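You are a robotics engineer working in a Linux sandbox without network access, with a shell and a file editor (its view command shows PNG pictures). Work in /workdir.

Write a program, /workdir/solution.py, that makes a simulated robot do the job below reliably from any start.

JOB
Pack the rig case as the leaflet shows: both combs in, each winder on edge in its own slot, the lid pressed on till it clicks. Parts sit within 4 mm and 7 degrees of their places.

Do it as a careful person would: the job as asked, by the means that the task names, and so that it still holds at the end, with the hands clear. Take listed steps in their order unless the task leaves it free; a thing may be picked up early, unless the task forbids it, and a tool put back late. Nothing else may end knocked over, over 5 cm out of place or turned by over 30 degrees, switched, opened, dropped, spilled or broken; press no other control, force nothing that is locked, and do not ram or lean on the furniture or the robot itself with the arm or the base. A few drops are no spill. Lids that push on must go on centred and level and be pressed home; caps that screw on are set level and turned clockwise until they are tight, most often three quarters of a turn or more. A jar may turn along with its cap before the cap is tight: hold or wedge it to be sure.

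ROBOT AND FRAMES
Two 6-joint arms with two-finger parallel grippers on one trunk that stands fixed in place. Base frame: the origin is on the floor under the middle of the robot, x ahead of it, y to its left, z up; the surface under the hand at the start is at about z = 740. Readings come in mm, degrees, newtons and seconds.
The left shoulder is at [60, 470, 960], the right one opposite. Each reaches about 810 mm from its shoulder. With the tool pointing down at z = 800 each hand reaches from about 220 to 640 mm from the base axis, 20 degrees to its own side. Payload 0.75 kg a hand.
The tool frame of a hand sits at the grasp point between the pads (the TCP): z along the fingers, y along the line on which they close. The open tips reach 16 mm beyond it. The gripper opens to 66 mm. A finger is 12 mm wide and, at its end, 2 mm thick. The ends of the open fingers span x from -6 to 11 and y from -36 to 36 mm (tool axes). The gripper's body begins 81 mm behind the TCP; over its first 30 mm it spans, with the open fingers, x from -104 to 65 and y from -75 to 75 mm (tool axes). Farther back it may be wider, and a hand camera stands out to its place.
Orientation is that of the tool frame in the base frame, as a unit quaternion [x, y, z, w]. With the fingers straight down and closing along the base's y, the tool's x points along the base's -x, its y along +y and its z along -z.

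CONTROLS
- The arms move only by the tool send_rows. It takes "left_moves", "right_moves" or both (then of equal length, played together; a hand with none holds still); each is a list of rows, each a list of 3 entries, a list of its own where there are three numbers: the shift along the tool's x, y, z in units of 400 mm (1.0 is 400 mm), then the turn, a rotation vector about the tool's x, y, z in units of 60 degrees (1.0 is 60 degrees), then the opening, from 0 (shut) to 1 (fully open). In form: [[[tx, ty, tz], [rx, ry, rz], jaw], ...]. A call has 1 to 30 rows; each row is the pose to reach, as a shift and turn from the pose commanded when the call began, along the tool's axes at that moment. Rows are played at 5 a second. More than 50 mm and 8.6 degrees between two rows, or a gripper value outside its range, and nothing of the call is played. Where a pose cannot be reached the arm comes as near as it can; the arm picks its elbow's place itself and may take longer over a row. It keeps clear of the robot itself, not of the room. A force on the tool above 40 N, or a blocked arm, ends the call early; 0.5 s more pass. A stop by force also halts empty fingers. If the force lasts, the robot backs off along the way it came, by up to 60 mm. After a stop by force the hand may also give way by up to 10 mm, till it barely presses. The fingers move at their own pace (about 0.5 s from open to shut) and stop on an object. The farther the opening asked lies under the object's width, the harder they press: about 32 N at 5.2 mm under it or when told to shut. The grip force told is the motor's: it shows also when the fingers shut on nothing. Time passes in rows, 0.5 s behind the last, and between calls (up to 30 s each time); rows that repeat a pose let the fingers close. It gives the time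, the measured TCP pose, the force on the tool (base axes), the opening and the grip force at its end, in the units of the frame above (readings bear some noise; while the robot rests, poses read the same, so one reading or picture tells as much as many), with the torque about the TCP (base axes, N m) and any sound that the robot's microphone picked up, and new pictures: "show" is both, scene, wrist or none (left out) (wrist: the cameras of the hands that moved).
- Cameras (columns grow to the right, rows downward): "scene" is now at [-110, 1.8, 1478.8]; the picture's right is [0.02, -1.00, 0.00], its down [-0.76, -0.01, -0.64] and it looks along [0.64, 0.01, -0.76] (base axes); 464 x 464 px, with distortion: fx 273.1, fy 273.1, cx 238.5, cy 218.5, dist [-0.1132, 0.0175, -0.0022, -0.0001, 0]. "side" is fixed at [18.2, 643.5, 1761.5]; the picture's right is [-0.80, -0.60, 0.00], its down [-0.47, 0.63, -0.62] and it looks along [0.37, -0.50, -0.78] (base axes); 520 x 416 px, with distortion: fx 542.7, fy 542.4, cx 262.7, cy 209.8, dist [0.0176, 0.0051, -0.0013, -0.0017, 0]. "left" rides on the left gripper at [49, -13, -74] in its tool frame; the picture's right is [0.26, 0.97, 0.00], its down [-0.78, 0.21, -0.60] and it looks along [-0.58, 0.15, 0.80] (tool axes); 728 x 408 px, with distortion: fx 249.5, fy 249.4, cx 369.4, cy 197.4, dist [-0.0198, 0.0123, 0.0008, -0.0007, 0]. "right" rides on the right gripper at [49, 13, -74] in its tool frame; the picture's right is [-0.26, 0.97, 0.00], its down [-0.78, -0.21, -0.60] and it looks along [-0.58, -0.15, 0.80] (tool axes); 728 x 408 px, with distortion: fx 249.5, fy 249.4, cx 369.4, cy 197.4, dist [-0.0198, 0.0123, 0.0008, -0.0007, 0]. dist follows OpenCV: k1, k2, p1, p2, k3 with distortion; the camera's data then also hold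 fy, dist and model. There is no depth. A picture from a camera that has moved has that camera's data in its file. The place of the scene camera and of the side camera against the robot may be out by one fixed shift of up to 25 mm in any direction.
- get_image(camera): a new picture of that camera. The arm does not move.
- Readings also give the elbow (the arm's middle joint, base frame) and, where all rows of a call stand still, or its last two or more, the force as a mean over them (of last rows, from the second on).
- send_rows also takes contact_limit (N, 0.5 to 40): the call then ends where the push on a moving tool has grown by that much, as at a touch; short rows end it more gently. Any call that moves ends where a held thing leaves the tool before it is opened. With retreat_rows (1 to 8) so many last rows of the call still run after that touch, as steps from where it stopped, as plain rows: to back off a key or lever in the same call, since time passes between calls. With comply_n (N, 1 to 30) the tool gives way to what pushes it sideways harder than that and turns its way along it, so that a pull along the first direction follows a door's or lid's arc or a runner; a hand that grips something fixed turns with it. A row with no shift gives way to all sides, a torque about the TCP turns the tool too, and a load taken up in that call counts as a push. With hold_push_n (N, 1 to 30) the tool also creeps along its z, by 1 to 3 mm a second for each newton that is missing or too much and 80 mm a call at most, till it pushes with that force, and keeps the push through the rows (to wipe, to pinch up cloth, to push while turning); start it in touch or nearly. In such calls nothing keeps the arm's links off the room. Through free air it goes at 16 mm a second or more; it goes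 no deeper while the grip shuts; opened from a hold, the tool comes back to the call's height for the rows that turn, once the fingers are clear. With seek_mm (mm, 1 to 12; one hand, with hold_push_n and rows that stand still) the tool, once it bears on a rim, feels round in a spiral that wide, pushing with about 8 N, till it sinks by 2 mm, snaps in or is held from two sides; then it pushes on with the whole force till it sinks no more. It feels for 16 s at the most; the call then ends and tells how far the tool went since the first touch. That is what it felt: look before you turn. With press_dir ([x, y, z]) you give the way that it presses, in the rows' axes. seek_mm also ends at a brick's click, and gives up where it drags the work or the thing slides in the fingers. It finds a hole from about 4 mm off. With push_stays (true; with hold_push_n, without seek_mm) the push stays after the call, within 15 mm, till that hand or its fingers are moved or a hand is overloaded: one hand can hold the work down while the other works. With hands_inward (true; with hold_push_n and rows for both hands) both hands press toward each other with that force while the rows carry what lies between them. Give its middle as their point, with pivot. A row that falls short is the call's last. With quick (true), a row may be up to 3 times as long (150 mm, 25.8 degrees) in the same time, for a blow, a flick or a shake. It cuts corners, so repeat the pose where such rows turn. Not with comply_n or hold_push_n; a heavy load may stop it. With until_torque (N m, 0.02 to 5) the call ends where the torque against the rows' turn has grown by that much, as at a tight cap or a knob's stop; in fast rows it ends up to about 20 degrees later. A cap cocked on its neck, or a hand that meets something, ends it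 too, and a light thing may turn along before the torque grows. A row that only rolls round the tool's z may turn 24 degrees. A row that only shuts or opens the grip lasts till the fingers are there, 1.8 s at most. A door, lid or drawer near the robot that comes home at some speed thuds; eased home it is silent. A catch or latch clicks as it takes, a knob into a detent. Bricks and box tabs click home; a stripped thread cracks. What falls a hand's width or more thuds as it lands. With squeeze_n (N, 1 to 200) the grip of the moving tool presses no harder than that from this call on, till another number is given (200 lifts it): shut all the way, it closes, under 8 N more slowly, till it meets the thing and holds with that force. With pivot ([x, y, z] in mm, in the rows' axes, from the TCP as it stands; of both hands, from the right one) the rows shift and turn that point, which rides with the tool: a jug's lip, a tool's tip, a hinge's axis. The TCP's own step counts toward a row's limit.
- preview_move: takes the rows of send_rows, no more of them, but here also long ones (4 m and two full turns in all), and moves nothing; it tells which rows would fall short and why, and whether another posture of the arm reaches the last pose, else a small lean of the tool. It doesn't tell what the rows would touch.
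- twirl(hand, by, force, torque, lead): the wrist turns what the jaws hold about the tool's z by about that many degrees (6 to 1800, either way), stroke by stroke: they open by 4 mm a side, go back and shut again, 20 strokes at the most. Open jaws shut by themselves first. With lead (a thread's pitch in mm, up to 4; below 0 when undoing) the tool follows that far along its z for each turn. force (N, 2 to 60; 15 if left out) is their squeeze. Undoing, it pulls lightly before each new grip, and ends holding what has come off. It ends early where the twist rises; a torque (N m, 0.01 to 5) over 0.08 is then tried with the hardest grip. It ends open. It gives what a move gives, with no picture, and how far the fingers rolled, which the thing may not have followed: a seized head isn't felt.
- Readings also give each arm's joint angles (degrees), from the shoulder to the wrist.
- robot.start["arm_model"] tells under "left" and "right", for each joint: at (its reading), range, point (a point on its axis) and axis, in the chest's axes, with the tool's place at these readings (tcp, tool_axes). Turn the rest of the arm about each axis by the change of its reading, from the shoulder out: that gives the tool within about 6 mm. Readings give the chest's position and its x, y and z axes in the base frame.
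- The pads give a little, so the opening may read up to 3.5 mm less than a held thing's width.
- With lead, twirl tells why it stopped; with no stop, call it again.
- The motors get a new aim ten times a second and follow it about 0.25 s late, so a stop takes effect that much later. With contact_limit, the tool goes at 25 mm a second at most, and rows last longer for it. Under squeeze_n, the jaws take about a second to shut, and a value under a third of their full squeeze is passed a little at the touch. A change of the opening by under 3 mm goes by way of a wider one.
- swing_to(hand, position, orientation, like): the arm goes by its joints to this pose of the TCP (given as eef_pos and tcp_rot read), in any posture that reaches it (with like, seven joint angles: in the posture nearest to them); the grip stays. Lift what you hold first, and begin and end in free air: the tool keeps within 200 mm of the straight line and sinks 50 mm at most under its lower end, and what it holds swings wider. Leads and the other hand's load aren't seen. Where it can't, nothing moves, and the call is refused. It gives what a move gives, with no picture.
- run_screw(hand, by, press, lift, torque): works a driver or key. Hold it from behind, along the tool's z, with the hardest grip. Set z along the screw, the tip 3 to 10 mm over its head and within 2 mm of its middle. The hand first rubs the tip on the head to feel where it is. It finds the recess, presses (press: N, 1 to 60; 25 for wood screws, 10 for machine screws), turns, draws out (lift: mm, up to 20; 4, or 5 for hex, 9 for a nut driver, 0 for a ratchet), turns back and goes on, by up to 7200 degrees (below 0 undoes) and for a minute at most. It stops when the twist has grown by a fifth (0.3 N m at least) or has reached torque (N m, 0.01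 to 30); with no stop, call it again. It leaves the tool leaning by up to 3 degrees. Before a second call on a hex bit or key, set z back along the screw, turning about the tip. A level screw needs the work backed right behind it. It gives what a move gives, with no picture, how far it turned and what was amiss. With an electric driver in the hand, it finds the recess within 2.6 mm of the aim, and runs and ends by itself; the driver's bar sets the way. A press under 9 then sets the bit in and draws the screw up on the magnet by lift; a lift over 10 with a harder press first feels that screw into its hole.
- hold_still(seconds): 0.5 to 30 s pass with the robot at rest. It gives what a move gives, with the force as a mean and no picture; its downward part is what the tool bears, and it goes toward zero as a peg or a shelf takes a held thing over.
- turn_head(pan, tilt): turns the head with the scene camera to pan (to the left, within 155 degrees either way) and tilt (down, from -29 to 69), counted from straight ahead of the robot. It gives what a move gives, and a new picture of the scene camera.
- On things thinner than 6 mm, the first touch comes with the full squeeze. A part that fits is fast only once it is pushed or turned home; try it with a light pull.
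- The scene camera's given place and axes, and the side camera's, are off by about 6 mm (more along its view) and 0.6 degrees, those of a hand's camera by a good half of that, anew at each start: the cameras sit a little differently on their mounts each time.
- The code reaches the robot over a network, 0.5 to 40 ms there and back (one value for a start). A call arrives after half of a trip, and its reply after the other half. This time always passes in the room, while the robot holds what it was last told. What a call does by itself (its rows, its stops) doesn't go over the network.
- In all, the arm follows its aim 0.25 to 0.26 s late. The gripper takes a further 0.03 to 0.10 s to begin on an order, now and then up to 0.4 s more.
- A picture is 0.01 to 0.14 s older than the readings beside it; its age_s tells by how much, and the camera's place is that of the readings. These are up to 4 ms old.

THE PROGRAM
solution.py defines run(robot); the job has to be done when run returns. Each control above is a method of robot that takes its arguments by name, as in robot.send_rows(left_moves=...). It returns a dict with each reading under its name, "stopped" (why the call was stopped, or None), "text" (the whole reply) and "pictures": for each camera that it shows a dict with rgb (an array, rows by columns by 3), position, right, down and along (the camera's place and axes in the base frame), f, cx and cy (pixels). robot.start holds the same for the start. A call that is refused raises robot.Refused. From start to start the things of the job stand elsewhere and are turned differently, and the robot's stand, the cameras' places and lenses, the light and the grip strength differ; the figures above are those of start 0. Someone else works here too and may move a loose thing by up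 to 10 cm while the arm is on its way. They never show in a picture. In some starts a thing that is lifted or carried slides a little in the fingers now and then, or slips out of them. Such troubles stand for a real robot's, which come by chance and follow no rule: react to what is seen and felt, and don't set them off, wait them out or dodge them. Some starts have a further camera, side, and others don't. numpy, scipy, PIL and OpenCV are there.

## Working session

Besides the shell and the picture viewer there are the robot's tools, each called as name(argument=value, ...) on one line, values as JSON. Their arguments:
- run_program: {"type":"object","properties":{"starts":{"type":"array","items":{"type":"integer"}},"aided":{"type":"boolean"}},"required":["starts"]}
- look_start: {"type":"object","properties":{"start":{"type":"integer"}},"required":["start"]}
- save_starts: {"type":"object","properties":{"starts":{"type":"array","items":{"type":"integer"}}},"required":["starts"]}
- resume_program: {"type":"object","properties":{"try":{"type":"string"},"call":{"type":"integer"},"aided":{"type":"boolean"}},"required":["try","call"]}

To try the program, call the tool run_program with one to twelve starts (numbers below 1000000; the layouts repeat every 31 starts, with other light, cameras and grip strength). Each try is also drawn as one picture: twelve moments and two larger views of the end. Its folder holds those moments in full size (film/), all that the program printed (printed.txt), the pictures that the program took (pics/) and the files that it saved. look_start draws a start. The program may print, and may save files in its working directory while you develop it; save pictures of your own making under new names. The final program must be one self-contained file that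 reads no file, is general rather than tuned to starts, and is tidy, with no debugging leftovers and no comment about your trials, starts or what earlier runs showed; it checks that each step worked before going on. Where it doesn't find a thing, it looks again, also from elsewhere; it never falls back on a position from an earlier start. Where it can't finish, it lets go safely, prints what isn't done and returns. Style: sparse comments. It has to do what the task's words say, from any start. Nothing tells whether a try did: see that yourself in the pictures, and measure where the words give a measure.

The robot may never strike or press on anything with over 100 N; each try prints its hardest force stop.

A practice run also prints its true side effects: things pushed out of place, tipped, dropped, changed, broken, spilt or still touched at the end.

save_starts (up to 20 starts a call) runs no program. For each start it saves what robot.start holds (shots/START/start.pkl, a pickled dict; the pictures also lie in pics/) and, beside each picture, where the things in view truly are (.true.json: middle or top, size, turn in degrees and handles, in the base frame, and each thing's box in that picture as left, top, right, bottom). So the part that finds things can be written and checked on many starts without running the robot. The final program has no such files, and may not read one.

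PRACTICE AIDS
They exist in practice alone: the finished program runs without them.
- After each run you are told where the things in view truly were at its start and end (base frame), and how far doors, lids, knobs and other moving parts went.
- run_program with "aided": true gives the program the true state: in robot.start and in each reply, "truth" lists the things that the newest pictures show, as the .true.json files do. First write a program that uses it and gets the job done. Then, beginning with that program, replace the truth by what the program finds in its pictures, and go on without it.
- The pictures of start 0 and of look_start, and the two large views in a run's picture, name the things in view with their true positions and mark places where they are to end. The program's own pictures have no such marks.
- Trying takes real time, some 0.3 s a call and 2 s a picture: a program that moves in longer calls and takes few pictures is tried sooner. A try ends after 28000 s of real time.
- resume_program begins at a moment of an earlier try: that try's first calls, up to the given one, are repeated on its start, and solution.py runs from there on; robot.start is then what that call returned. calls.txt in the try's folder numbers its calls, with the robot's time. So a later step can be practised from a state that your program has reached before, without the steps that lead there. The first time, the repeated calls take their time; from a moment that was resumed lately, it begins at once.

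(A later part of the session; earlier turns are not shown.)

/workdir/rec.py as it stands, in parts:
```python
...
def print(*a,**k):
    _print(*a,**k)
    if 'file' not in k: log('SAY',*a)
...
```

run_program(starts=[2,3,23,24,26,27,28,18], aided=true)

```text
start 2: the program ran to its end; ended at 1053 s after 602 calls; force stops 0; side effects: none; picture: runs/014_start2/film.png
truly, at the start (base frame, mm): slotted comb middle [311.0, -110.0, 755.0], turned -178.0 degrees; long red winder middle [474.0, 157.0, 767.0], turned -90.0 degrees; long yellow winder middle [520.0, 157.0, 767.0], turned -90.0 degrees; long blue winder middle [344.0, 156.0, 767.0], turned 121.0 degrees; long orange winder middle [652.0, 57.0, 755.0], turned -90.0 degrees; long green winder middle [428.0, 157.0, 767.0], turned -90.0 degrees; slotted comb middle [630.0, -126.0, 760.0], turned 6.0 degrees; short blue winder middle [670.0, 196.0, 751.0], turned -116.0 degrees; short green winder middle [600.0, 35.0, 767.0], turned -90.0 degrees; short orange winder middle [375.0, -170.0, 767.0], turned 103.0 degrees; short red winder middle [375.0, 57.0, 767.0], turned 17.0 degrees; short yellow winder middle [508.0, 35.0, 767.0], turned -90.0 degrees; case lid middle [480.0, -444.0, 777.0], turned -21.0 degrees; case kit board middle [482.0, -155.0, 750.0], turned -90.0 degrees; rig case middle [507.0, -155.0, 764.0], turned -90.0 degrees; red boot sock middle [527.0, 331.0, 743.0], its own corners (two of the hem, then the upper outer ends) [[708.0, 287.0, 746.0], [533.0, 415.0, 741.0], [333.0, 316.0, 742.0], [370.0, 250.0, 746.0]], the middle of its top edge [555.0, 319.0, 742.0], 100% lying open
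truly, at the end (base frame, mm): slotted comb middle [507.0, -109.0, 764.0], turned -90.0 degrees; long red winder middle [456.0, -109.0, 774.0], turned -90.0 degrees; long yellow winder middle [482.0, -110.0, 774.0], turned -91.0 degrees; long blue winder middle [508.0, -108.0, 774.0], turned 89.0 degrees; long orange winder middle [533.0, -109.0, 774.0], turned 90.0 degrees; long green winder middle [560.0, -108.0, 774.0], turned -90.0 degrees; slotted comb middle [507.0, -224.0, 764.0], turned -90.0 degrees; short blue winder middle [670.0, 196.0, 751.0], turned -115.0 degrees; short green winder middle [481.0, -223.0, 774.0], turned 90.0 degrees; short orange winder middle [507.0, -224.0, 774.0], turned 90.0 degrees; short red winder middle [533.0, -224.0, 774.0], turned -90.0 degrees; short yellow winder middle [559.0, -224.0, 774.0], turned -90.0 degrees; case lid middle [480.0, -444.0, 777.0], turned -21.0 degrees; red boot sock middle [527.0, 394.0, 745.0], its own corners (two of the hem, then the upper outer ends) [[708.0, 350.0, 748.0], [534.0, 478.0, 743.0], [334.0, 378.0, 743.0], [370.0, 315.0, 752.0]], the middle of its top edge [555.0, 383.0, 746.0], 100% lying open; red boot sock middle [527.0, 331.0, 743.0], its own corners (two of the hem, then the upper outer ends) [[708.0, 287.0, 746.0], [533.0, 415.0, 741.0], [333.0, 316.0, 742.0], [370.0, 250.0, 746.0]], the middle of its top edge [555.0, 319.0, 742.0], 100% lying open
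comb: does not sit right
comb: slipped out of the fingers
short blue winder: 1.0900063885489422 is not a number from 0 to 1
short blue winder: did not slide as meant
short blue winder: not where it was
short blue winder: 1.0900063885489422 is not a number from 0 to 1
short blue winder: not where it was
short blue winder: 1.0900063885489422 is not a number from 0 to 1
short blue winder: 1.0900063885489422 is not a number from 0 to 1
short blue winder: not where it was
Stopped: gave up on the short blue winder. Not in place: short blue winder, lid. The lid is not pressed home.

start 3: the program ran to its end; ended at 822 s after 516 calls; force stops 0; side effects: none; picture: runs/014_start3/film.png
truly, at the start (base frame, mm): slotted comb middle [334.0, 163.0, 760.0], turned 15.0 degrees; long red winder middle [474.0, 357.0, 767.0], turned -90.0 degrees; long yellow winder middle [520.0, 357.0, 767.0], turned -90.0 degrees; long blue winder middle [342.0, 369.0, 767.0], turned 33.0 degrees; long orange winder middle [653.0, 355.0, 765.0], turned -159.0 degrees; long green winder middle [428.0, 357.0, 767.0], turned -90.0 degrees; slotted comb middle [364.0, -21.0, 760.0], turned 0.0 degrees; short blue winder middle [325.0, 279.0, 767.0], turned 160.0 degrees; short green winder middle [667.0, 106.0, 745.0], turned -97.0 degrees; short orange winder middle [462.0, 235.0, 767.0], turned -90.0 degrees; short red winder middle [391.0, 148.0, 767.0], turned -91.0 degrees; short yellow winder middle [300.0, 8.0, 745.0], turned -100.0 degrees; case lid middle [439.0, -249.0, 777.0], turned -36.0 degrees; red boot sock middle [527.0, 531.0, 743.0], its own corners (two of the hem, then the upper outer ends) [[708.0, 488.0, 746.0], [533.0, 615.0, 741.0],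 [332.0, 516.0, 742.0], [370.0, 450.0, 746.0]], the middle of its top edge [555.0, 520.0, 742.0], 100% lying open; rig case middle [507.0, 45.0, 764.0], turned -90.0 degrees; case kit board middle [482.0, 45.0, 750.0], turned -90.0 degrees
truly, at the end (base frame, mm): slotted comb middle [508.0, 90.0, 764.0], turned -90.0 degrees; long red winder middle [456.0, 90.0, 774.0], turned -90.0 degrees; long yellow winder middle [481.0, 90.0, 774.0], turned -90.0 degrees; long blue winder middle [508.0, 89.0, 774.0], turned 90.0 degrees; long orange winder middle [534.0, 89.0, 774.0], turned 90.0 degrees; long green winder middle [560.0, 90.0, 774.0], turned -90.0 degrees; slotted comb middle [506.0, -24.0, 764.0], turned -90.0 degrees; short blue winder middle [454.0, -24.0, 774.0], turned -90.0 degrees; short green winder middle [667.0, 106.0, 745.0], turned -97.0 degrees; short orange winder middle [506.0, -24.0, 774.0], turned -90.0 degrees; short red winder middle [532.0, -24.0, 774.0], turned -90.0 degrees; short yellow winder middle [558.0, -22.0, 774.0], turned -90.0 degrees; case lid middle [439.0, -249.0, 777.0], turned -36.0 degrees; red boot sock middle [527.0, 531.0, 743.0], its own corners (two of the hem, then the upper outer ends) [[708.0, 488.0, 746.0], [533.0, 615.0, 741.0], [332.0, 516.0, 742.0], [370.0, 450.0, 746.0]], the middle of its top edge [555.0, 520.0, 742.0], 100% lying open; red boot sock middle [527.0, 594.0, 745.0], its own corners (two of the hem, then the upper outer ends) [[707.0, 551.0, 748.0], [533.0, 678.0, 743.0], [334.0, 578.0, 743.0], [370.0, 515.0, 752.0]], the middle of its top edge [555.0, 584.0, 746.0], 100% lying open
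comb: does not sit right
short green winder: no grasp in reach
short green winder: no grasp in reach
short green winder: no grasp in reach
short green winder: no grasp in reach
short green winder: no grasp in reach
short green winder: no grasp in reach
short green winder: no grasp in reach
short green winder: no grasp in reach
Stopped: gave up on the short green winder. Not in place: short green winder, lid. The lid is not pressed home.

start 23: the program ran to its end; ended at 1007 s after 647 calls; force stops 0; side effects: none; picture: runs/014_start23/film.png
truly, at the start (base frame, mm): slotted comb middle [368.0, 73.0, 760.0], turned 4.0 degrees; long red winder middle [474.0, 307.0, 767.0], turned -90.0 degrees; long yellow winder middle [307.0, 83.0, 745.0], turned -90.0 degrees; long blue winder middle [382.0, 307.0, 767.0], turned -90.0 degrees; long orange winder middle [299.0, 284.0, 755.0], turned -85.0 degrees; long green winder middle [428.0, 307.0, 767.0], turned -90.0 degrees; slotted comb middle [349.0, -87.0, 760.0], turned 147.0 degrees; short blue winder middle [628.0, 311.0, 767.0], turned 4.0 degrees; short green winder middle [600.0, 185.0, 767.0], turned -90.0 degrees; short orange winder middle [462.0, 185.0, 767.0], turned -90.0 degrees; short red winder middle [639.0, 215.0, 767.0], turned 91.0 degrees; short yellow winder middle [579.0, 369.0, 767.0], turned 30.0 degrees; case lid middle [446.0, -352.0, 777.0], turned 42.0 degrees; case kit board middle [482.0, -5.0, 750.0], turned -90.0 degrees; rig case middle [507.0, -5.0, 764.0], turned -90.0 degrees
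truly, at the end (base frame, mm): slotted comb middle [507.0, 41.0, 764.0], turned -90.0 degrees; long red winder middle [455.0, 42.0, 774.0], turned -90.0 degrees; long yellow winder middle [481.0, 43.0, 774.0], turned 89.0 degrees; long blue winder middle [507.0, 41.0, 774.0], turned -90.0 degrees; long orange winder middle [533.0, 43.0, 774.0], turned 89.0 degrees; long green winder middle [559.0, 41.0, 774.0], turned -90.0 degrees; slotted comb middle [507.0, -73.0, 764.0], turned -90.0 degrees; short blue winder middle [455.0, -72.0, 774.0], turned -90.0 degrees; short green winder middle [481.0, -74.0, 774.0], turned -91.0 degrees; short orange winder middle [507.0, -74.0, 774.0], turned -90.0 degrees; short red winder middle [533.0, -73.0, 774.0], turned -91.0 degrees; short yellow winder middle [559.0, -73.0, 774.0], turned -90.0 degrees; case lid middle [508.0, -4.0, 795.0], turned 90.0 degrees; red boot sock middle [527.0, 481.0, 743.0], its own corners (two of the hem, then the upper outer ends) [[708.0, 437.0, 746.0], [533.0, 565.0, 741.0], [333.0, 466.0, 742.0], [370.0, 400.0, 746.0]], the middle of its top edge [555.0, 469.0, 742.0], 100% lying open; red boot sock middle [527.0, 544.0, 745.0], its own corners (two of the hem, then the upper outer ends) [[708.0, 500.0, 748.0], [534.0, 628.0, 743.0], [334.0, 528.0, 743.0], [370.0, 465.0, 752.0]], the middle of its top edge [555.0, 533.0, 746.0], 100% lying open
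comb: does not sit right
comb: slipped out of the fingers
long yellow winder: does not sit right
long red winder: not seen in the hand
lid: slipped out of the fingers
The case is packed and its lid has clicked.

start 24: the program ran to its end; ended at 952 s after 612 calls; force stops 0; side effects: none; picture: runs/014_start24/film.png
truly, at the start (base frame, mm): slotted comb middle [356.0, 100.0, 760.0], turned -175.0 degrees; long red winder middle [474.0, 257.0, 767.0], turned -90.0 degrees; long yellow winder middle [520.0, 257.0, 767.0], turned -90.0 degrees; long blue winder middle [293.0, 248.0, 745.0], turned 103.0 degrees; long orange winder middle [566.0, 257.0, 767.0], turned -90.0 degrees; long green winder middle [432.0, 192.0, 767.0], turned 95.0 degrees; slotted comb middle [364.0, -93.0, 760.0], turned 160.0 degrees; short blue winder middle [669.0, 248.0, 745.0], turned 75.0 degrees; short green winder middle [655.0, 42.0, 755.0], turned 91.0 degrees; short orange winder middle [462.0, 135.0, 767.0], turned -90.0 degrees; short red winder middle [293.0, 78.0, 755.0], turned 92.0 degrees; short yellow winder middle [367.0, 303.0, 767.0], turned 68.0 degrees; case lid middle [530.0, -297.0, 777.0], turned -172.0 degrees; case kit board middle [482.0, -55.0, 750.0], turned -90.0 degrees; rig case middle [507.0, -55.0, 764.0], turned -90.0 degrees
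truly, at the end (base frame, mm): slotted comb middle [507.0, -9.0, 764.0], turned 90.0 degrees; long red winder middle [455.0, -10.0, 774.0], turned 90.0 degrees; long yellow winder middle [481.0, -8.0, 774.0], turned -90.0 degrees; long blue winder middle [507.0, -10.0, 774.0], turned 90.0 degrees; long orange winder middle [533.0, -10.0, 774.0], turned -90.0 degrees; long green winder middle [559.0, -10.0, 774.0], turned 90.0 degrees; slotted comb middle [507.0, -123.0, 764.0], turned -90.0 degrees; short blue winder middle [455.0, -123.0, 774.0], turned 88.0 degrees; short green winder middle [481.0, -124.0, 774.0], turned 89.0 degrees; short orange winder middle [507.0, -123.0, 774.0], turned -91.0 degrees; short red winder middle [533.0, -123.0, 774.0], turned 89.0 degrees; short yellow winder middle [559.0, -123.0, 774.0], turned 89.0 degrees; case lid middle [508.0, -54.0, 796.0], turned 90.0 degrees; red boot sock middle [527.0, 494.0, 745.0], its own corners (two of the hem, then the upper outer ends) [[708.0, 450.0, 748.0], [534.0, 578.0, 743.0], [334.0, 478.0, 743.0], [370.0, 415.0, 752.0]], the middle of its top edge [555.0, 483.0, 746.0], 100% lying open; red boot sock middle [527.0, 431.0, 743.0], its own corners (two of the hem, then the upper outer ends) [[708.0, 387.0, 746.0], [533.0, 515.0, 741.0], [333.0, 416.0, 742.0], [370.0, 350.0, 746.0]], the middle of its top edge [555.0, 419.0, 742.0], 100% lying open
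long red winder: not seen in the hand
lid: slipped out of the fingers
The case is packed and its lid has clicked.

start 26: the program ran to its end; ended at 882 s after 589 calls; force stops 0; side effects: none; picture: runs/014_start26/film.png
truly, at the start (base frame, mm): slotted comb middle [364.0, -49.0, 760.0], turned 0.0 degrees; long red winder middle [474.0, 157.0, 767.0], turned -90.0 degrees; long yellow winder middle [520.0, 157.0, 767.0], turned -90.0 degrees; long blue winder middle [326.0, 138.0, 767.0], turned 78.0 degrees; long orange winder middle [566.0, 157.0, 767.0], turned -90.0 degrees; long green winder middle [405.0, 159.0, 767.0], turned 80.0 degrees; slotted comb middle [359.0, -365.0, 760.0], turned -129.0 degrees; short blue winder middle [664.0, -182.0, 745.0], turned 86.0 degrees; short green winder middle [630.0, 28.0, 767.0], turned -96.0 degrees; short orange winder middle [462.0, 35.0, 767.0], turned -90.0 degrees; short red winder middle [300.0, -60.0, 755.0], turned 92.0 degrees; short yellow winder middle [649.0, 150.0, 766.0], turned 175.0 degrees; case lid middle [562.0, -425.0, 777.0], turned 79.0 degrees; case kit board middle [482.0, -155.0, 750.0], turned -90.0 degrees; rig case middle [507.0, -155.0, 764.0], turned -90.0 degrees; red boot sock middle [527.0, 331.0, 743.0], its own corners (two of the hem, then the upper outer ends) [[708.0, 287.0, 746.0], [533.0, 415.0, 741.0], [333.0, 316.0, 742.0], [370.0, 250.0, 746.0]], the middle of its top edge [555.0, 319.0, 742.0], 100% lying open
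truly, at the end (base frame, mm): slotted comb middle [508.0, -109.0, 764.0], turned -90.0 degrees; long red winder middle [456.0, -110.0, 774.0], turned -90.0 degrees; long yellow winder middle [481.0, -109.0, 774.0], turned -91.0 degrees; long blue winder middle [507.0, -108.0, 774.0], turned 90.0 degrees; long orange winder middle [533.0, -110.0, 774.0], turned -90.0 degrees; long green winder middle [559.0, -109.0, 774.0], turned 89.0 degrees; slotted comb middle [507.0, -223.0, 764.0], turned -90.0 degrees; short blue winder middle [455.0, -222.0, 774.0], turned 92.0 degrees; short green winder middle [480.0, -222.0, 774.0], turned -90.0 degrees; short orange winder middle [507.0, -224.0, 774.0], turned 90.0 degrees; short red winder middle [532.0, -223.0, 774.0], turned 90.0 degrees; short yellow winder middle [558.0, -222.0, 774.0], turned 90.0 degrees; case lid middle [507.0, -155.0, 796.0], turned -90.0 degrees; red boot sock middle [527.0, 394.0, 745.0], its own corners (two of the hem, then the upper outer ends) [[708.0, 350.0, 748.0], [534.0, 478.0, 743.0], [334.0, 378.0, 743.0], [370.0, 315.0, 752.0]], the middle of its top edge [555.0, 383.0, 746.0], 100% lying open; red boot sock middle [527.0, 331.0, 743.0], its own corners (two of the hem, then the upper outer ends) [[708.0, 287.0, 746.0], [533.0, 415.0, 741.0], [333.0, 316.0, 742.0], [370.0, 250.0, 746.0]], the middle of its top edge [555.0, 319.0, 742.0], 100% lying open; rig case middle [507.0, -155.0, 764.0], turned -90.0 degrees
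The case is packed and its lid has clicked.

start 27: the program ran to its end; ended at 1036 s after 649 calls; force stops 0; side effects: none; picture: runs/014_start27/film.png
truly, at the start (base frame, mm): slotted comb middle [414.0, 101.0, 760.0], turned 0.0 degrees; long red winder middle [524.0, 307.0, 767.0], turned -90.0 degrees; long yellow winder middle [641.0, 356.0, 767.0], turned -176.0 degrees; long blue winder middle [432.0, 307.0, 767.0], turned -90.0 degrees; long orange winder middle [344.0, 264.0, 745.0], turned -83.0 degrees; long green winder middle [478.0, 307.0, 767.0], turned -90.0 degrees; slotted comb middle [400.0, -43.0, 760.0], turned -120.0 degrees; short blue winder middle [689.0, 90.0, 767.0], turned 74.0 degrees; short green winder middle [673.0, 255.0, 767.0], turned 113.0 degrees; short orange winder middle [512.0, 185.0, 767.0], turned -90.0 degrees; short red winder middle [354.0, 66.0, 745.0], turned 89.0 degrees; short yellow winder middle [581.0, 147.0, 767.0], turned -1.0 degrees; case lid middle [529.0, -334.0, 777.0], turned -55.0 degrees; case kit board middle [532.0, -5.0, 750.0], turned -90.0 degrees; rig case middle [557.0, -5.0, 764.0], turned -90.0 degrees; red boot sock middle [577.0, 481.0, 743.0], its own corners (two of the hem, then the upper outer ends) [[758.0, 438.0, 746.0], [583.0, 565.0, 741.0], [382.0, 466.0, 742.0], [420.0, 400.0, 746.0]], the middle of its top edge [605.0, 470.0, 742.0], 100% lying open
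truly, at the end (base frame, mm): slotted comb middle [558.0, 41.0, 764.0], turned 90.0 degrees; long red winder middle [507.0, 40.0, 774.0], turned 90.0 degrees; long yellow winder middle [532.0, 41.0, 774.0], turned 90.0 degrees; long blue winder middle [559.0, 39.0, 774.0], turned -90.0 degrees; long orange winder middle [584.0, 39.0, 774.0], turned 91.0 degrees; long green winder middle [610.0, 40.0, 774.0], turned -90.0 degrees; slotted comb middle [559.0, -73.0, 764.0], turned 90.0 degrees; short blue winder middle [506.0, -75.0, 774.0], turned 90.0 degrees; short green winder middle [532.0, -72.0, 774.0], turned 90.0 degrees; short orange winder middle [559.0, -73.0, 774.0], turned -90.0 degrees; short red winder middle [584.0, -72.0, 774.0], turned 90.0 degrees; short yellow winder middle [611.0, -73.0, 774.0], turned -90.0 degrees; case lid middle [558.0, -5.0, 795.0], turned 90.0 degrees; red boot sock middle [577.0, 481.0, 743.0], its own corners (two of the hem, then the upper outer ends) [[758.0, 438.0, 746.0], [583.0, 565.0, 741.0], [382.0, 466.0, 742.0], [420.0, 400.0, 746.0]], the middle of its top edge [605.0, 470.0, 742.0], 100% lying open; red boot sock middle [577.0, 544.0, 745.0], its own corners (two of the hem, then the upper outer ends) [[757.0, 501.0, 748.0], [583.0, 628.0, 743.0], [384.0, 528.0, 743.0], [420.0, 465.0, 752.0]], the middle of its top edge [605.0, 534.0, 746.0], 100% lying open
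short red winder: the fingers missed it
The case is packed and its lid has clicked.

start 28: the program ran to its end; ended at 882 s after 583 calls; force stops 0; side effects: none; picture: runs/014_start28/film.png
truly, at the start (base frame, mm): slotted comb middle [364.0, 101.0, 760.0], turned 0.0 degrees; long red winder middle [474.0, 307.0, 767.0], turned -90.0 degrees; long yellow winder middle [520.0, 307.0, 767.0], turned -90.0 degrees; long blue winder middle [382.0, 307.0, 767.0], turned -90.0 degrees; long orange winder middle [666.0, 238.0, 745.0], turned 94.0 degrees; long green winder middle [428.0, 307.0, 767.0], turned -90.0 degrees; slotted comb middle [344.0, -88.0, 760.0], turned -145.0 degrees; short blue winder middle [587.0, 365.0, 767.0], turned 25.0 degrees; short green winder middle [618.0, 96.0, 767.0], turned -98.0 degrees; short orange winder middle [297.0, 200.0, 745.0], turned -92.0 degrees; short red winder middle [416.0, 185.0, 767.0], turned -90.0 degrees; short yellow winder middle [508.0, 185.0, 767.0], turned -90.0 degrees; case lid middle [520.0, -329.0, 777.0], turned -174.0 degrees; case kit board middle [482.0, -5.0, 750.0], turned -90.0 degrees; rig case middle [507.0, -5.0, 764.0], turned -90.0 degrees
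truly, at the end (base frame, mm): slotted comb middle [507.0, 41.0, 764.0], turned 90.0 degrees; long red winder middle [455.0, 39.0, 774.0], turned -89.0 degrees; long yellow winder middle [481.0, 41.0, 774.0], turned -89.0 degrees; long blue winder middle [507.0, 41.0, 774.0], turned 91.0 degrees; long orange winder middle [533.0, 39.0, 774.0], turned -89.0 degrees; long green winder middle [559.0, 40.0, 774.0], turned -89.0 degrees; slotted comb middle [507.0, -74.0, 764.0], turned 90.0 degrees; short blue winder middle [456.0, -75.0, 774.0], turned -90.0 degrees; short green winder middle [482.0, -75.0, 774.0], turned -90.0 degrees; short orange winder middle [507.0, -73.0, 774.0], turned 89.0 degrees; short red winder middle [534.0, -74.0, 774.0], turned -90.0 degrees; short yellow winder middle [559.0, -74.0, 774.0], turned -89.0 degrees; case lid middle [507.0, -5.0, 796.0], turned 90.0 degrees; red boot sock middle [527.0, 481.0, 743.0], its own corners (two of the hem, then the upper outer ends) [[708.0, 438.0, 746.0], [533.0, 565.0, 741.0], [332.0, 466.0, 742.0], [370.0, 400.0, 746.0]], the middle of its top edge [555.0, 470.0, 742.0], 100% lying open; red boot sock middle [527.0, 544.0, 745.0], its own corners (two of the hem, then the upper outer ends) [[707.0, 501.0, 748.0], [533.0, 628.0, 743.0], [334.0, 528.0, 743.0], [370.0, 465.0, 752.0]], the middle of its top edge [555.0, 534.0, 746.0], 100% lying open
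short orange winder: not seen in the hand
The case is packed and its lid has clicked.

start 18: the program ran to its end; ended at 706 s after 468 calls; force stops 0; side effects: none; picture: runs/014_start18/film.png
truly, at the start (base frame, mm): slotted comb middle [364.0, 151.0, 760.0], turned 0.0 degrees; long red winder middle [474.0, 357.0, 767.0], turned -90.0 degrees; long yellow winder middle [520.0, 357.0, 767.0], turned -90.0 degrees; long blue winder middle [382.0, 357.0, 767.0], turned -90.0 degrees; long orange winder middle [566.0, 357.0, 767.0], turned -90.0 degrees; long green winder middle [338.0, 309.0, 767.0], turned -96.0 degrees; slotted comb middle [305.0, -55.0, 755.0], turned -5.0 degrees; short blue winder middle [616.0, 368.0, 767.0], turned 62.0 degrees; short green winder middle [600.0, 235.0, 767.0], turned -90.0 degrees; short orange winder middle [492.0, 204.0, 767.0], turned 179.0 degrees; short red winder middle [308.0, 146.0, 755.0], turned -91.0 degrees; short yellow winder middle [332.0, 41.0, 767.0], turned 1.0 degrees; case lid middle [492.0, -291.0, 777.0], turned 96.0 degrees; rig case middle [507.0, 45.0, 764.0], turned -90.0 degrees; case kit board middle [482.0, 45.0, 750.0], turned -90.0 degrees; red boot sock middle [527.0, 531.0, 743.0], its own corners (two of the hem, then the upper outer ends) [[708.0, 487.0, 746.0], [533.0, 615.0, 741.0], [333.0, 516.0, 742.0], [370.0, 450.0, 746.0]], the middle of its top edge [555.0, 519.0, 742.0], 100% lying open
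truly, at the end (base frame, mm): slotted comb middle [507.0, 90.0, 764.0], turned -90.0 degrees; long red winder middle [455.0, 90.0, 774.0], turned -90.0 degrees; long yellow winder middle [481.0, 90.0, 774.0], turned -90.0 degrees; long blue winder middle [507.0, 90.0, 774.0], turned -90.0 degrees; long orange winder middle [533.0, 91.0, 774.0], turned 90.0 degrees; long green winder middle [559.0, 90.0, 774.0], turned -90.0 degrees; slotted comb middle [507.0, -24.0, 764.0], turned 90.0 degrees; short blue winder middle [455.0, -24.0, 774.0], turned -90.0 degrees; short green winder middle [481.0, -26.0, 774.0], turned -90.0 degrees; short orange winder middle [507.0, -24.0, 774.0], turned 90.0 degrees; short red winder middle [533.0, -23.0, 774.0], turned -90.0 degrees; short yellow winder middle [559.0, -23.0, 774.0], turned 90.0 degrees; case lid middle [508.0, 45.0, 795.0], turned -90.0 degrees; red boot sock middle [527.0, 531.0, 743.0], its own corners (two of the hem, then the upper outer ends) [[708.0, 487.0, 746.0], [533.0, 615.0, 741.0], [333.0, 516.0, 742.0], [370.0, 450.0, 746.0]], the middle of its top edge [555.0, 519.0, 742.0], 100% lying open; red boot sock middle [527.0, 594.0, 745.0], its own corners (two of the hem, then the upper outer ends) [[708.0, 550.0, 748.0], [534.0, 678.0, 743.0], [334.0, 578.0, 743.0], [370.0, 515.0, 752.0]], the middle of its top edge [555.0, 583.0, 746.0], 100% lying open
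short yellow winder: not where it was
The case is packed and its lid has clicked.
```

```bash
cd /workdir && cat lg.sh; for s in 2 3 23 24 26 27 28 18; do echo "== $s"; grep -E "SAY|EXTRA|STOPPED|REFUSED|dragged|touch" runs/014_start$s/log.txt | cut -c1-130 | head -24; done
```

```text
#!/bin/bash
# lg.sh run from to
awk -F'[[ ]' -v a=$2 -v b=$3 '($2>=a&&$2<=b)' runs/$1/log.txt | grep -v "follow case" | sed 's/ winder//; s/moved \[[^]]*\]//; s/corr \[[^]]*\]//; s/ [0-9]*s\]/]/; s/  */ /g' | cut -c1-${4:-170}
== 2
[72 135s] SAY comb: does not sit right
[117 207s] STOPPED stopped in row 6 (right hand): the held thing left the tool; the commanded pose is now the measured one
[117 207s] EXTRA stopped in row 6 (right hand) the held thing left the tool; the commanded pose is now the measured one
[117 207s] SAY comb: slipped out of the fingers
[463 718s] REFUSED send_rows 1.0900063885489422 is not a number from 0 to 1
[463 718s] SAY short blue winder: 1.0900063885489422 is not a number from 0 to 1
[464 718s] REFUSED send_rows 1.0900063885489422 is not a number from 0 to 1
[480 758s]  touch off [0. 0.3 -12.6 -0.2 -0. -0.2]
[482 764s] SAY short blue winder: did not slide as meant
[511 834s]  touch off [0.5 -0.6 -7.7 -0.4 -0.5 0. ]
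[513 839s]  dragged off [-12.1 -0.5 1.2 0. -0. 2.4]
[516 848s] SAY short blue winder: not where it was
[539 905s]  touch off [-0.1 0.3 -10.3 -0. -0.2 0. ]
[541 911s]  dragged off [-11.3 0.2 1.4 -0.6 0.2 2.7]
[544 914s] REFUSED send_rows 1.0900063885489422 is not a number from 0 to 1
[544 914s] SAY short blue winder: 1.0900063885489422 is not a number from 0 to 1
[545 914s] REFUSED send_rows 1.0900063885489422 is not a number from 0 to 1
[553 937s] SAY short blue winder: not where it was
[576 995s]  touch off [1.5 -0.6 -8.2 -0.4 -0.4 -0.1]
[578 1001s]  dragged off [-10.6 1.1 1.4 -0.2 0.1 0.7]
[581 1004s] REFUSED send_rows 1.0900063885489422 is not a number from 0 to 1
[581 1004s] SAY short blue winder: 1.0900063885489422 is not a number from 0 to 1
[582 1004s] REFUSED send_rows 1.0900063885489422 is not a number from 0 to 1
[591 1026s] REFUSED send_rows 1.0900063885489422 is not a number from 0 to 1
== 3
[88 157s] SAY comb: does not sit right
[419 620s] SAY short green winder: no grasp in reach
[424 631s] SAY short green winder: no grasp in reach
[427 637s] SAY short green winder: no grasp in reach
[463 695s] SAY short green winder: no grasp in reach
[474 722s] SAY short green winder: no grasp in reach
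[488 754s] SAY short green winder: no grasp in reach
[499 781s] SAY short green winder: no grasp in reach
[514 814s] SAY short green winder: no grasp in reach
[515 818s] SAY Stopped: gave up on the short green winder. Not in place: short green winder, lid. The lid is not pressed home.
== 23
[100 177s] SAY comb: does not sit right
[116 206s] SAY comb: slipped out of the fingers
[249 406s]  touch off [0.3 0.1 -11.1 -0.1 0.1 -0.2]
[251 412s]  dragged off [2.5 -1.7 -0.8 -0.2 -0.3 -0.1]
[307 514s] SAY long yellow winder: does not sit right
[351 573s] SAY long red winder: not seen in the hand
[601 935s] SAY lid: slipped out of the fingers
[639 995s] EXTRA heard snap
[646 1003s] SAY The case is packed and its lid has clicked.
== 24
[241 372s] SAY long red winder: not seen in the hand
[489 740s]  touch off [1. -0.3 -10.8 -0.1 -0.1 0.1]
[492 747s]  dragged off [2.3 -4.3 -0. 0.1 0.2 1.3]
[497 758s]  touch off [0.8 -0.3 -10.7 -0.1 -0.2 -0.1]
[499 763s]  dragged off [1.3 -0. 1.3 -0.4 0.2 0.1]
[565 883s] SAY lid: slipped out of the fingers
[595 928s] EXTRA heard snap
[611 949s] SAY The case is packed and its lid has clicked.
== 26
[467 686s]  touch off [1.2 0.2 -10.2 0.1 -0.2 -0.1]
[470 693s]  dragged off [1.4 4.5 -0.2 0.3 0. -0.3]
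[571 854s] EXTRA heard snap
[588 879s] SAY The case is packed and its lid has clicked.
== 27
[387 614s]  touch off [-0.1 -1.3 -14.8 -0.3 0.1 -0. ]
[389 620s]  dragged off [3.3 1.3 0.3 -1.1 0.3 0.1]
[400 644s] SAY short red winder: the fingers missed it
[419 691s]  touch off [-1.4 0.2 -12.8 0.2 0. -0.1]
[421 696s]  dragged off [2.7 -3.3 -0.1 0.9 -1. -0.6]
[641 1024s] EXTRA heard snap
[648 1032s] SAY The case is packed and its lid has clicked.
== 28
[129 215s]  touch off [-0.8 0.1 -13.5 0. 0.2 -0.2]
[132 225s]  dragged off [2.9 -6. -0.3 -0.9 -0.4 -0.3]
[411 618s] SAY short orange winder: not seen in the hand
[564 854s] EXTRA heard snap
[582 878s] SAY The case is packed and its lid has clicked.
== 18
[237 349s] SAY short yellow winder: not where it was
[448 673s] EXTRA heard snap
[467 703s] SAY The case is packed and its lid has clicked.
```

```bash
cd /workdir && ./lg.sh 014_start2 28 125 150 | grep -v "^\[[0-9]*\] look" | head -90
```

```text
[29] identify long orange 0.74
[29] identify long yellow 0.84
[29] identify long green 0.83
[29] identify long blue 0.80
[29] identify short red 0.81
[29] identify short orange 0.77
[29] identify short yellow 0.77
[29] identify short green 0.67
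[29] identify short blue 0.80
[29] PLAN comb at [-196.4 45.2 3.6] right home cost 17.12 face 0 pad [-13. 0. 1.5] pitch 40.0 skew [-5. 0.7 -16. ] goal [0. 45.6 12.5] lean 0.0
[32] follow comb True 257 1.0 est-true [-0.2 0.2 0.3] yaw -0.5 tilt 38.2/38
[36] follow comb True 79 0.46 est-true [-0.2 0. 0.2] yaw -0.5 tilt 37.8/38
[37] grasp off [0.5 0.1 -0.5 -0.2 0.3 -0.4]
[40] follow comb True 60 0.48 est-true [-3.9 -25. -1.9] yaw 2.5 tilt 33.1/32
[40] held [1. -5. 4.]
[42] follow comb True 215 0.86 est-true [25.7 -0.1 -0.7] yaw -0.4 tilt 0.8/1
[43] aligned off [-0.6 -1.8 32.4 -0.6 0.4 -0.2]
[44] follow comb True 222 0.88 est-true [25.4 -0.4 -0.3] yaw -0.3 tilt 0.9/1
[44] p 0.0 f 3.5 w 0 off [-0.5 -2.1 32.2 -0.8 0.4 -0.3]
[45] p 0.0 f 4.2 w 0 off [-0.5 -1.6 27.5 -1. 0.7 -0.3]
[46] p 0.0 f 3.7 w 0 off [0.2 -0.5 23.4 -0.9 0.8 -0.5]
[47] p 0.3 f 3.8 w 0 off [0.7 0.2 22.2 -0.8 0.8 -0.6]
[48] p 0.0 f 4.6 w 0 off [0.6 0.3 20.4 -0.8 0.8 -0.6]
[49] p 0.3 f 4.2 w 0 off [0.6 0.3 19.1 -0.8 0.8 -0.6]
[50] p 4.0 f 6.4 w 0 off [1.6 1.5 19.4 -0.6 0.5 -0.6]
[52] follow comb True 219 0.88 est-true [25.9 -0.7 -1.6] yaw 0.3 tilt 2.8/3
[52] p 0.9 f 4.9 w 1 off [2.9 4.6 15.9 0. 2.8 -0.7]
[53] p 0.9 f 3.9 w 1 off [2.2 3. 14.5 -0.1 2.7 -0.8]
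[54] p 0.1 f 3.3 w 1 off [1. 1. 12.4 -0.3 2.8 -0.7]
[55] p 1.6 f 5.5 w 1 off [1. 0.8 12.4 -0.2 2.7 -0.6]
[56] p 2.8 f 5.7 w 1 off [0.7 0.7 12.4 -0.1 2.5 -0.5]
[57] p 3.9 f 6.4 w 1 off [0.6 0.6 12.4 -0.1 2.5 -0.4]
[59] follow comb True 220 0.88 est-true [26.1 -1.2 -5.5] yaw -0.4 tilt 10.2/10
[59] p 0.0 f 7.1 w 2 off [-0.8 -1.7 7. 0.5 10.2 -2.5]
[60] p 5.0 f 15.3 w 2 off [0.3 -1.6 7.1 0.7 9.9 -2.6]
[62] follow comb True 220 0.88 est-true [25.6 -0.7 -4.7] yaw 0.4 tilt 10.0/10
[62] p 5.0 f 11.7 w 3 off [2.9 -0.4 6.8 0.8 9.9 -2.7]
[65] follow comb True 214 0.82 est-true [0.2 0.6 0.2] yaw 0.4 tilt 9.9/10
[65] released off [-22.8 1. 11.7 -0.2 9.9 -2.5]
[67] confirm comb 52 0.17
[72] confirm comb 34 0.13
[72] follow comb True 312 0.97 est-true [0.3 0.6 0.1] yaw 0.4 tilt 9.7/10
[72] SAY comb: does not sit right
[73] PLAN comb at [-22.7 46.6 24.1] right home cost 1.2 face 0 pad [13. -0. 1.5] pitch 16.0 skew [0. 0. 0.] goal [-0.3 45.7 12.5] lean 0.02
[77] follow comb True 244 0.91 est-true [0.2 0.5 0.3] yaw 0.4 tilt 9.9/10
[81] follow comb True 137 0.72 est-true [0.3 0.4 0.5] yaw 0.4 tilt 9.9/10
[82] grasp off [-0. -0.1 0.1 0.2 -0.3 -0.3]
[85] follow comb True 102 0.65 est-true [0.2 -0.6 -0.2] yaw -0.3 tilt 10.2/10
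[85] held [0. -0. -0.]
[87] follow comb True 114 0.73 est-true [-0. -0.5 -0.1] yaw -0.0 tilt 0.3/0
[88] aligned off [-2.1 -2.3 32.3 -0.5 0.6 0. ]
[89] follow comb True 114 0.74 est-true [0.5 -0.3 -0.2] yaw 0.1 tilt 0.8/1
[89] p 0.0 f 3.6 w 0 off [-2.2 -1.9 32.2 -0.6 0.6 0. ]
[90] p 0.6 f 1.8 w 0 off [1.3 1.5 29.3 -0.5 0.4 0.1]
[91] p 0.7 f 2.0 w 0 off [1.4 1.1 26. -0.7 0.6 0. ]
[92] p 1.9 f 3.5 w 0 off [1.2 1.6 23.8 -0.5 0.3 0.1]
[93] p 0.0 f 1.7 w 0 off [-0.2 0.5 20.6 -0.6 0.3 0. ]
[94] p 0.0 f 2.0 w 0 off [-0.7 -0. 18. -0.5 0.3 0.1]
[95] p 3.2 f 3.6 w 0 off [-0.2 0.4 17.8 -0.4 0.1 0.2]
[97] follow comb True 334 0.87 est-true [0.5 0. -0.2] yaw 0.3 tilt 0.6/1
[97] p 0.0 f 2.3 w 1 off [-0.1 -1.4 13.2 -0.6 0.2 0.2]
[98] p 1.4 f 2.2 w 1 off [-0.7 -0.5 13.1 -0.5 0.2 0.1]
[99] p 2.6 f 4.2 w 1 off [-0.6 -0.2 13. -0.4 0.1 0.1]
[100] p 1.7 f 3.0 w 1 off [-0.9 -0.2 11. -0.5 0.2 0.1]
[101] p 2.5 f 4.1 w 1 off [-0.4 0.2 8.6 -0.3 0.1 0.1]
[102] p 2.2 f 2.8 w 1 off [-0.1 0.1 3.7 -0.3 0.1 0.2]
[103] p 2.4 f 5.3 w 1 off [0.3 -0. -0. -0.3 0. 0.2]
[106] follow comb True 274 0.91 est-true [-0.4 -0.4 0.4] yaw 0.3 tilt 0.1/0
[106] released off [-0.1 -0.1 -0.1 -0. 0.1 0.2]
[106] PLAN comb at [123.1 29.1 8.7] right home cost 9.59 face 0 pad [13. 0. 1.5] pitch 40.0 skew [-0. -0. -16.] goal [-0.2 -69. 12.5] lean 0.02
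[110] follow comb True 255 0.99 est-true [0.3 -0.6 0.9] yaw 0.1 tilt 0.2/0
[114] follow comb True 369 0.97 est-true [0.3 -0.7 0.8] yaw 0.0 tilt 0.3/0
[115] grasp off [-0. -0.4 -0.1 -0.1 0.5 0.2]
[117] STOPPED stopped in row 6 (right hand): the held thing left the tool; the commanded pose is now the measured one
[117] EXTRA stopped in row 6 (right hand) the held thing left the tool; the commanded pose is now the measured one
[117] SAY comb: slipped out of the fingers
[119] move right err [3.2 1.8 16.5 0.3 -1.7 0.1] dq*10 [1.2 -10.9 -7.7 -3.4 1. 2.1] q [19. 56. 42. 40. 63. 104.]
[124] identify comb 0.78
```

```bash
cd /workdir && ./lg.sh 014_start3 28 90 150 | grep -v "^\[[0-9]*\] look\|identify\| p [0-9]" | head -30; echo; ./lg.sh 014_start23 28 125 150 | grep -v "^\[[0-9]*\] look\|identify\| p [0-9]" | head -50
```

```text
[29] PLAN comb at [-173.1 118.3 8.2] left home cost 1.2 face 0 pad [-13. 0. 1.5] pitch 16.0 skew [0. 0. 0.] goal [0. 45.6 12.5] lean 0.0
[31] follow comb True 218 0.88 est-true [-0.2 0. 0.2] yaw 0.2 tilt 0.3/0
[35] follow comb True 323 0.92 est-true [-0.1 0.2 0.3] yaw 0.1 tilt 0.0/0
[36] grasp off [0.4 -0.5 -0. 0.3 0. -0.1]
[39] follow comb True 293 0.9 est-true [0.1 0.3 0.2] yaw 0.0 tilt 0.2/0
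[39] held [0. 0. -0.]
[41] follow comb True 319 0.91 est-true [0.5 -0.1 -0.1] yaw 0.1 tilt 0.1/0
[42] aligned off [-1.1 0.7 34.4 0.2 0. -0. ]
[43] follow comb True 318 0.91 est-true [-0.3 0.2 0.6] yaw 0.0 tilt 0.2/0
[54] follow comb True 340 0.94 est-true [-0.4 0.7 -0.4] yaw 0.0 tilt 0.0/0
[56] follow comb True 337 0.93 est-true [-0.1 0.4 0.3] yaw 0.2 tilt 0.2/0
[58] follow comb True 343 0.94 est-true [-0.1 0.5 0.3] yaw 0.2 tilt 0.3/0
[60] follow comb True 323 0.92 est-true [-0.5 -0.4 -0.1] yaw 0.3 tilt 0.4/0
[61] aligned off [0.8 -0.4 36.8 -0.2 -0.2 -0.1]
[62] follow comb True 324 0.92 est-true [-0.2 0.4 -0. ] yaw -0.3 tilt 0.3/0
[73] follow comb True 319 0.89 est-true [-0.5 0.4 -0.4] yaw 0.2 tilt 5.1/5
[76] follow comb True 319 0.9 est-true [-0.2 -0.2 0.6] yaw -0.1 tilt 5.2/5
[78] follow comb True 315 0.89 est-true [-0.2 0.4 0.6] yaw -0.3 tilt 5.2/5
[81] follow comb True 293 0.95 est-true [-0.5 0.4 -0.2] yaw -0.3 tilt 5.3/5
[81] released off [0.5 -2.2 6.3 -0.6 -5.3 -1.3]
[83] confirm comb 96 0.30
[88] confirm comb 167 0.63
[88] follow comb True 252 0.93 est-true [-0.3 0.4 -0.4] yaw -0.2 tilt 5.2/5
[88] SAY comb: does not sit right
[89] PLAN comb at [0.7 43.4 18.6] left home cost 1.2 face 0 pad [13. -0. 1.5] pitch 16.0 skew [0. 0. 0.] goal [0.7 45.1 12.4] lean 0.06

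[28] PLAN comb at [-139.1 78. 8.3] left home cost 1.2 face 0 pad [13. 0. 1.5] pitch 16.0 skew [0. 0. 0.] goal [0. 45.6 12.5] lean 0.0
[32] follow comb True 239 0.98 est-true [-0.1 0.1 0.3] yaw -0.3 tilt 0.2/0
[36] follow comb True 283 0.96 est-true [-0. 0.1 0. ] yaw -0.3 tilt 0.1/0
[38] grasp off [-0.1 0.8 -0.4 -0.4 -0.3 0.1]
[41] follow comb True 237 0.89 est-true [0.4 0.3 0.2] yaw -0.4 tilt 0.3/0
[41] held [0. -0. 0.]
[43] follow comb True 99 0.7 est-true [-0.1 0.6 -0.3] yaw 0.1 tilt 0.6/0
[44] aligned off [-0.4 1.3 31.8 -0. 0.3 0.2]
[45] follow comb True 103 0.73 est-true [-0.5 0.1 -0.2] yaw 0.2 tilt 0.2/0
[59] follow comb True 246 0.94 est-true [0. -0.2 0.4] yaw -0.1 tilt 0.1/0
[59] released off [1. -0.8 -0.1 0.1 -0.1 -0.1]
[59] PLAN comb at [-158.1 -81.9 8.4] right home cost 1.2 face 0 pad [-13. 0. 1.5] pitch 16.0 skew [0. 0. 0.] goal [0. -68.9 12.5] lean 0.0
[63] follow comb True 233 0.94 est-true [-0.1 -0. -0.1] yaw -0.3 tilt 0.3/0
[67] follow comb True 352 0.94 est-true [-0.3 0. 0.2] yaw -0.3 tilt 0.1/0
[68] grasp off [0.5 -0.4 0.3 0.2 -0.1 0.3]
[71] follow comb True 95 0.62 est-true [-0.9 -0. -0.4] yaw -0.5 tilt 0.4/0
[71] held [-0. -0. 0.]
[73] follow comb True 115 0.76 est-true [-0.7 -0.5 0.9] yaw 0.4 tilt 0.2/0
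[74] aligned off [-0.4 0.1 35.3 0.1 -0.2 0.3]
[75] follow comb True 300 0.86 est-true [-0.5 0. 0.3] yaw 0.1 tilt 0.3/0
[85] follow comb True 314 0.89 est-true [-0.6 -0.7 0.1] yaw -0.1 tilt 0.3/0
[87] follow comb True 316 0.89 est-true [-0.6 -0.3 -0.1] yaw -0.4 tilt 0.5/1
[89] follow comb True 334 0.89 est-true [-1. -0.5 0.4] yaw -0.4 tilt 5.4/6
[93] follow comb True 272 0.92 est-true [-1.1 -0.3 0.2] yaw -0.3 tilt 5.1/5
[93] released off [-0.1 1.6 6.7 0.1 5.1 -1.3]
[100] confirm comb 173 0.63
[100] follow comb True 256 0.87 est-true [-0.5 -0.3 -0.6] yaw -0.2 tilt 5.1/5
[100] SAY comb: does not sit right
[106] follow comb True 310 0.81 est-true [-0. -0. 0.5] yaw 0.1 tilt 0.2/0
[106] confirm comb 302 0.79
[106] PLAN comb at [0.5 -67.3 18.4] right home cost 1.2 face 0 pad [-13. 0. 1.5] pitch 16.0 skew [0. 0. 0.] goal [0.5 -68.9 12.5] lean 0.06
[108] follow comb True 223 0.91 est-true [-0.5 -0.4 0.1] yaw -0.2 tilt 5.0/5
[112] follow comb True 283 0.89 est-true [-0.4 -0.3 0.1] yaw -0.2 tilt 5.2/5
[114] grasp off [-0.3 -1.3 0. 0.2 0. -0.2]
[116] SAY comb: slipped out of the fingers
```

```bash
cd /workdir && ./lg.sh 014_start3 43 80 150 | grep " p [0-9]" ; echo; ./lg.sh 014_start23 75 92 150 | grep  " p [0-9]"; grep "follow case" runs/014_start3/log.txt | head -12 | cut -c1-160; python3 - <<'E'
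import pickle
def load(run):
    f=open(f'/workdir/runs/{run}/rec.pkl','rb'); o=[]
    try:
        while 1: o.append(pickle.load(f))
    except EOFError: return o
for run,ns in (('014_start23',(114,115,116,117,599,600,601,602)),('014_start24',(563,564,565,566)),('014_start2',(115,116,117,118))):
    R=load(run)
    for n in ns:
        name,kw,r=R[n]; h='left' if 'left_moves' in kw else 'right'
        print(run,n,name,h,len(kw.get(h+'_moves',[])),r[h+'_eef_pos'],r[h+'_grip_width'],r[h+'_grip_force'],r['stopped'])
E
```

```text
[43] p 0.0 f 3.8 w 0 off [-1.4 1. 34.2 0.2 0. -0. ]
[44] p 0.2 f 2.3 w 0 off [-1.4 1. 30.9 0.3 0. -0.1]
[45] p 0.0 f 2.9 w 0 off [-1.2 0.7 25.8 0.2 0.1 -0.2]
[46] p 0.0 f 3.3 w 0 off [-1. 1.9 21.5 0.4 0.2 -0.1]
[47] p 0.0 f 1.7 w 0 off [-0.2 0.8 19.2 0.5 0.3 -0. ]
[48] p 0.2 f 1.8 w 0 off [0.7 -0.6 15.9 0.5 0.3 -0.1]
[49] p 0.3 f 2.8 w 0 off [0.2 -0.5 14.6 0.7 0.4 -0.1]
[50] p 1.8 f 4.3 w 0 off [0.6 -1. 12.6 0.5 0.4 0.1]
[51] p 2.3 f 7.0 w 0 off [1. -1.3 11.9 0.4 0.1 0.1]
[52] p 5.3 f 9.7 w 0 off [1. -1.4 11.8 0.2 -0.1 0. ]
[54] p 6.0 f 6.3 w 1 off [0.2 -1.9 12.2 0. -0. 0.2]
[56] p 5.8 f 9.2 w 2 off [0.4 -3.2 12. -0.2 -0.1 0.4]
[58] p 6.0 f 10.9 w 3 off [0.5 -3.9 12. -0.3 -0.1 0.3]
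[62] p 0.0 f 2.4 w 0 off [0.6 -0.8 36.6 -0.2 -0.3 -0.3]
[63] p 0.1 f 2.6 w 0 off [-0.2 -0.4 33.2 -0.2 -0.3 -0.5]
[64] p 0.3 f 2.6 w 0 off [-0.6 -0.4 29.9 -0.4 -0.5 -0.7]
[65] p 0.3 f 3.9 w 0 off [-0.1 0.2 26.5 -0.4 -0.4 -0.7]
[66] p 0.0 f 4.2 w 0 off [-0.5 0.6 21.7 -0.2 -0.3 -0.8]
[67] p 0.4 f 4.0 w 0 off [-0.2 0.5 20.6 -0.3 -0.3 -0.8]
[68] p 0.0 f 3.5 w 0 off [-0.2 0.2 16.8 -0.3 -0.3 -0.8]
[69] p 0.0 f 3.3 w 0 off [-0.1 0.3 12.8 -0.2 -0.3 -0.9]
[70] p 2.3 f 5.7 w 0 off [0.4 -0.3 11.6 -0.4 -0.4 -0.7]
[71] p 3.4 f 6.6 w 0 off [0.7 -0.5 9.5 -0.7 -0.7 -0.7]
[73] p 0.7 f 7.4 w 1 off [0.1 -1. 6.3 -0.6 -5.1 -0.7]
[74] p 5.6 f 11.1 w 1 off [0.2 -1.1 6.3 -0.6 -5.2 -0.7]
[76] p 5.7 f 14.7 w 2 off [0.1 -1.2 6.3 -0.5 -5.2 -1.1]
[78] p 5.8 f 14.7 w 3 off [0.1 -1.4 6.2 -0.3 -5.3 -1.3]

[75] p 0.0 f 3.5 w 0 off [-0.5 0.4 34.8 0.2 -0.2 0.2]
[76] p 1.2 f 3.7 w 0 off [0.2 0. 32.5 0.4 -0.3 0.1]
[77] p 0.5 f 4.4 w 0 off [0.2 -0.3 28.5 0.3 -0.2 0.1]
[78] p 0.8 f 3.3 w 0 off [0. -0.7 25.4 0.3 -0.2 0. ]
[79] p 0.0 f 3.5 w 0 off [-0.7 -1.8 19. -0. 0.2 0. ]
[80] p 0.0 f 1.8 w 0 off [-0. -1.1 15.5 -0.1 0.2 -0.1]
[81] p 0.0 f 1.1 w 0 off [0.6 0.1 13.1 -0.2 0.2 -0.1]
[82] p 1.0 f 3.4 w 0 off [0.3 0.3 12.6 -0.2 0.3 -0.2]
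[83] p 3.7 f 4.0 w 0 off [0.3 0.7 12. -0.1 0.3 -0.4]
[85] p 3.8 f 6.2 w 1 off [0.2 1.9 11.6 0.2 0.2 -1.1]
[87] p 4.0 f 8.1 w 2 off [0.2 2. 11.4 0.4 0.3 -1.4]
[89] p 0.0 f 4.2 w 3 off [-0.1 1.9 6.9 -0. 5.4 -1.4]
[90] p 4.8 f 6.6 w 3 off [0. 2. 6.7 0.1 5.4 -1.4]
[41 79s] follow case True 253 0.79 moved [-0. -0.1 -0. -0. 0. 0. ] est-true [-0. -0.1 -12. ] yaw -90.0 tilt 0.0/0
[43 81s] follow case True 279 0.83 moved [0.1 -0.4 -0. -0. 0. -0. ] est-true [0.1 -0.5 -12.1] yaw -90.0 tilt 0.0/0
[54 95s] follow case True 218 0.69 moved [0.2 0.4 -0. -0. 0. -0.2] est-true [0.3 -0.1 -12.1] yaw 89.8 tilt 0.0/0
[56 100s] follow case True 205 0.64 moved [0. 0.1 -0. -0. 0. -0. ] est-true [0.3 0. -12.1] yaw 89.8 tilt 0.0/0
[58 106s] follow case True 214 0.66 moved [-0. -0.3 -0. -0. -0. 0.1] est-true [0.3 -0.2 -12.1] yaw 89.9 tilt 0.0/0
[60 108s] follow case True 253 0.78 moved [-0.3 -0.1 -0. -0. 0. 0.1] est-true [0. -0.4 -12.1] yaw 89.9 tilt 0.0/0
[62 110s] follow case True 294 0.86 moved [0.2 -0.1 0. -0. -0. 0. ] est-true [0.2 -0.5 -12.1] yaw 90.0 tilt 0.1/0
[73 124s] follow case True 216 0.68 moved [0.1 0.2 -0. 0. 0. -0.1] est-true [0.3 -0.2 -12.1] yaw 89.9 tilt 0.0/0
[76 130s] follow case True 232 0.68 moved [0.3 -0.5 -0. 0. 0. 0.1] est-true [-0.4 -0.7 -12.2] yaw 90.0 tilt 0.1/0
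[78 135s] follow case True 233 0.7 moved [0. -0.2 -0. 0. 0. -0. ] est-true [-0.4 -0.9 -12.2] yaw 90.0 tilt 0.1/0
[83 143s] follow case True 202 0.71 moved [0. 0.1 0. -0. -0. -0. ] est-true [-0.3 -0.7 -12.1] yaw 89.9 tilt 0.1/0
[85 149s] follow case True 222 0.9 moved [-0.1 0.1 0. -0. -0. 0. ] est-true [-0.4 -0.6 -12.1] yaw 90.0 tilt 0.1/0
014_start23 114 send_rows right 2 [490.6, -74.0, 781.9] 46.1 0.1 None
014_start23 115 send_rows right 1 [490.5, -74.3, 781.9] 29.1 24.0 None
014_start23 116 send_rows right 6 [490.6, -74.8, 828.0] 0.0 18.7 None
014_start23 117 send_rows right 1 [490.8, -74.8, 828.5] 9.9 0.0 None
014_start23 599 send_rows right 2 [451.7, -347.4, 801.0] 27.5 0.0 None
014_start23 600 send_rows right 1 [451.3, -347.1, 800.2] 11.5 24.5 None
014_start23 601 send_rows right 6 [451.7, -346.1, 853.3] 0.0 18.7 None
014_start23 602 send_rows right 1 [451.9, -346.2, 854.3] 9.9 0.0 None
014_start24 563 send_rows right 2 [524.6, -297.6, 799.8] 27.7 0.1 None
014_start24 564 send_rows right 1 [524.6, -297.3, 800.1] 11.3 33.0 None
014_start24 565 send_rows right 6 [524.0, -295.2, 852.0] 0.0 26.1 None
014_start24 566 send_rows right 1 [524.5, -295.3, 852.7] 10.0 0.1 None
014_start2 115 send_rows right 2 [631.9, -150.4, 770.8] 49.8 0.0 None
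014_start2 116 send_rows right 1 [632.6, -150.2, 770.6] 29.2 28.0 None
014_start2 117 send_rows right 6 [632.6, -149.8, 823.6] 0.0 21.3 stopped in row 6 (right hand): the held thing left the tool; the commanded pose is now the measured one
014_start2 118 send_rows right 1 [632.6, -150.1, 823.4] 10.0 0.1 None
```

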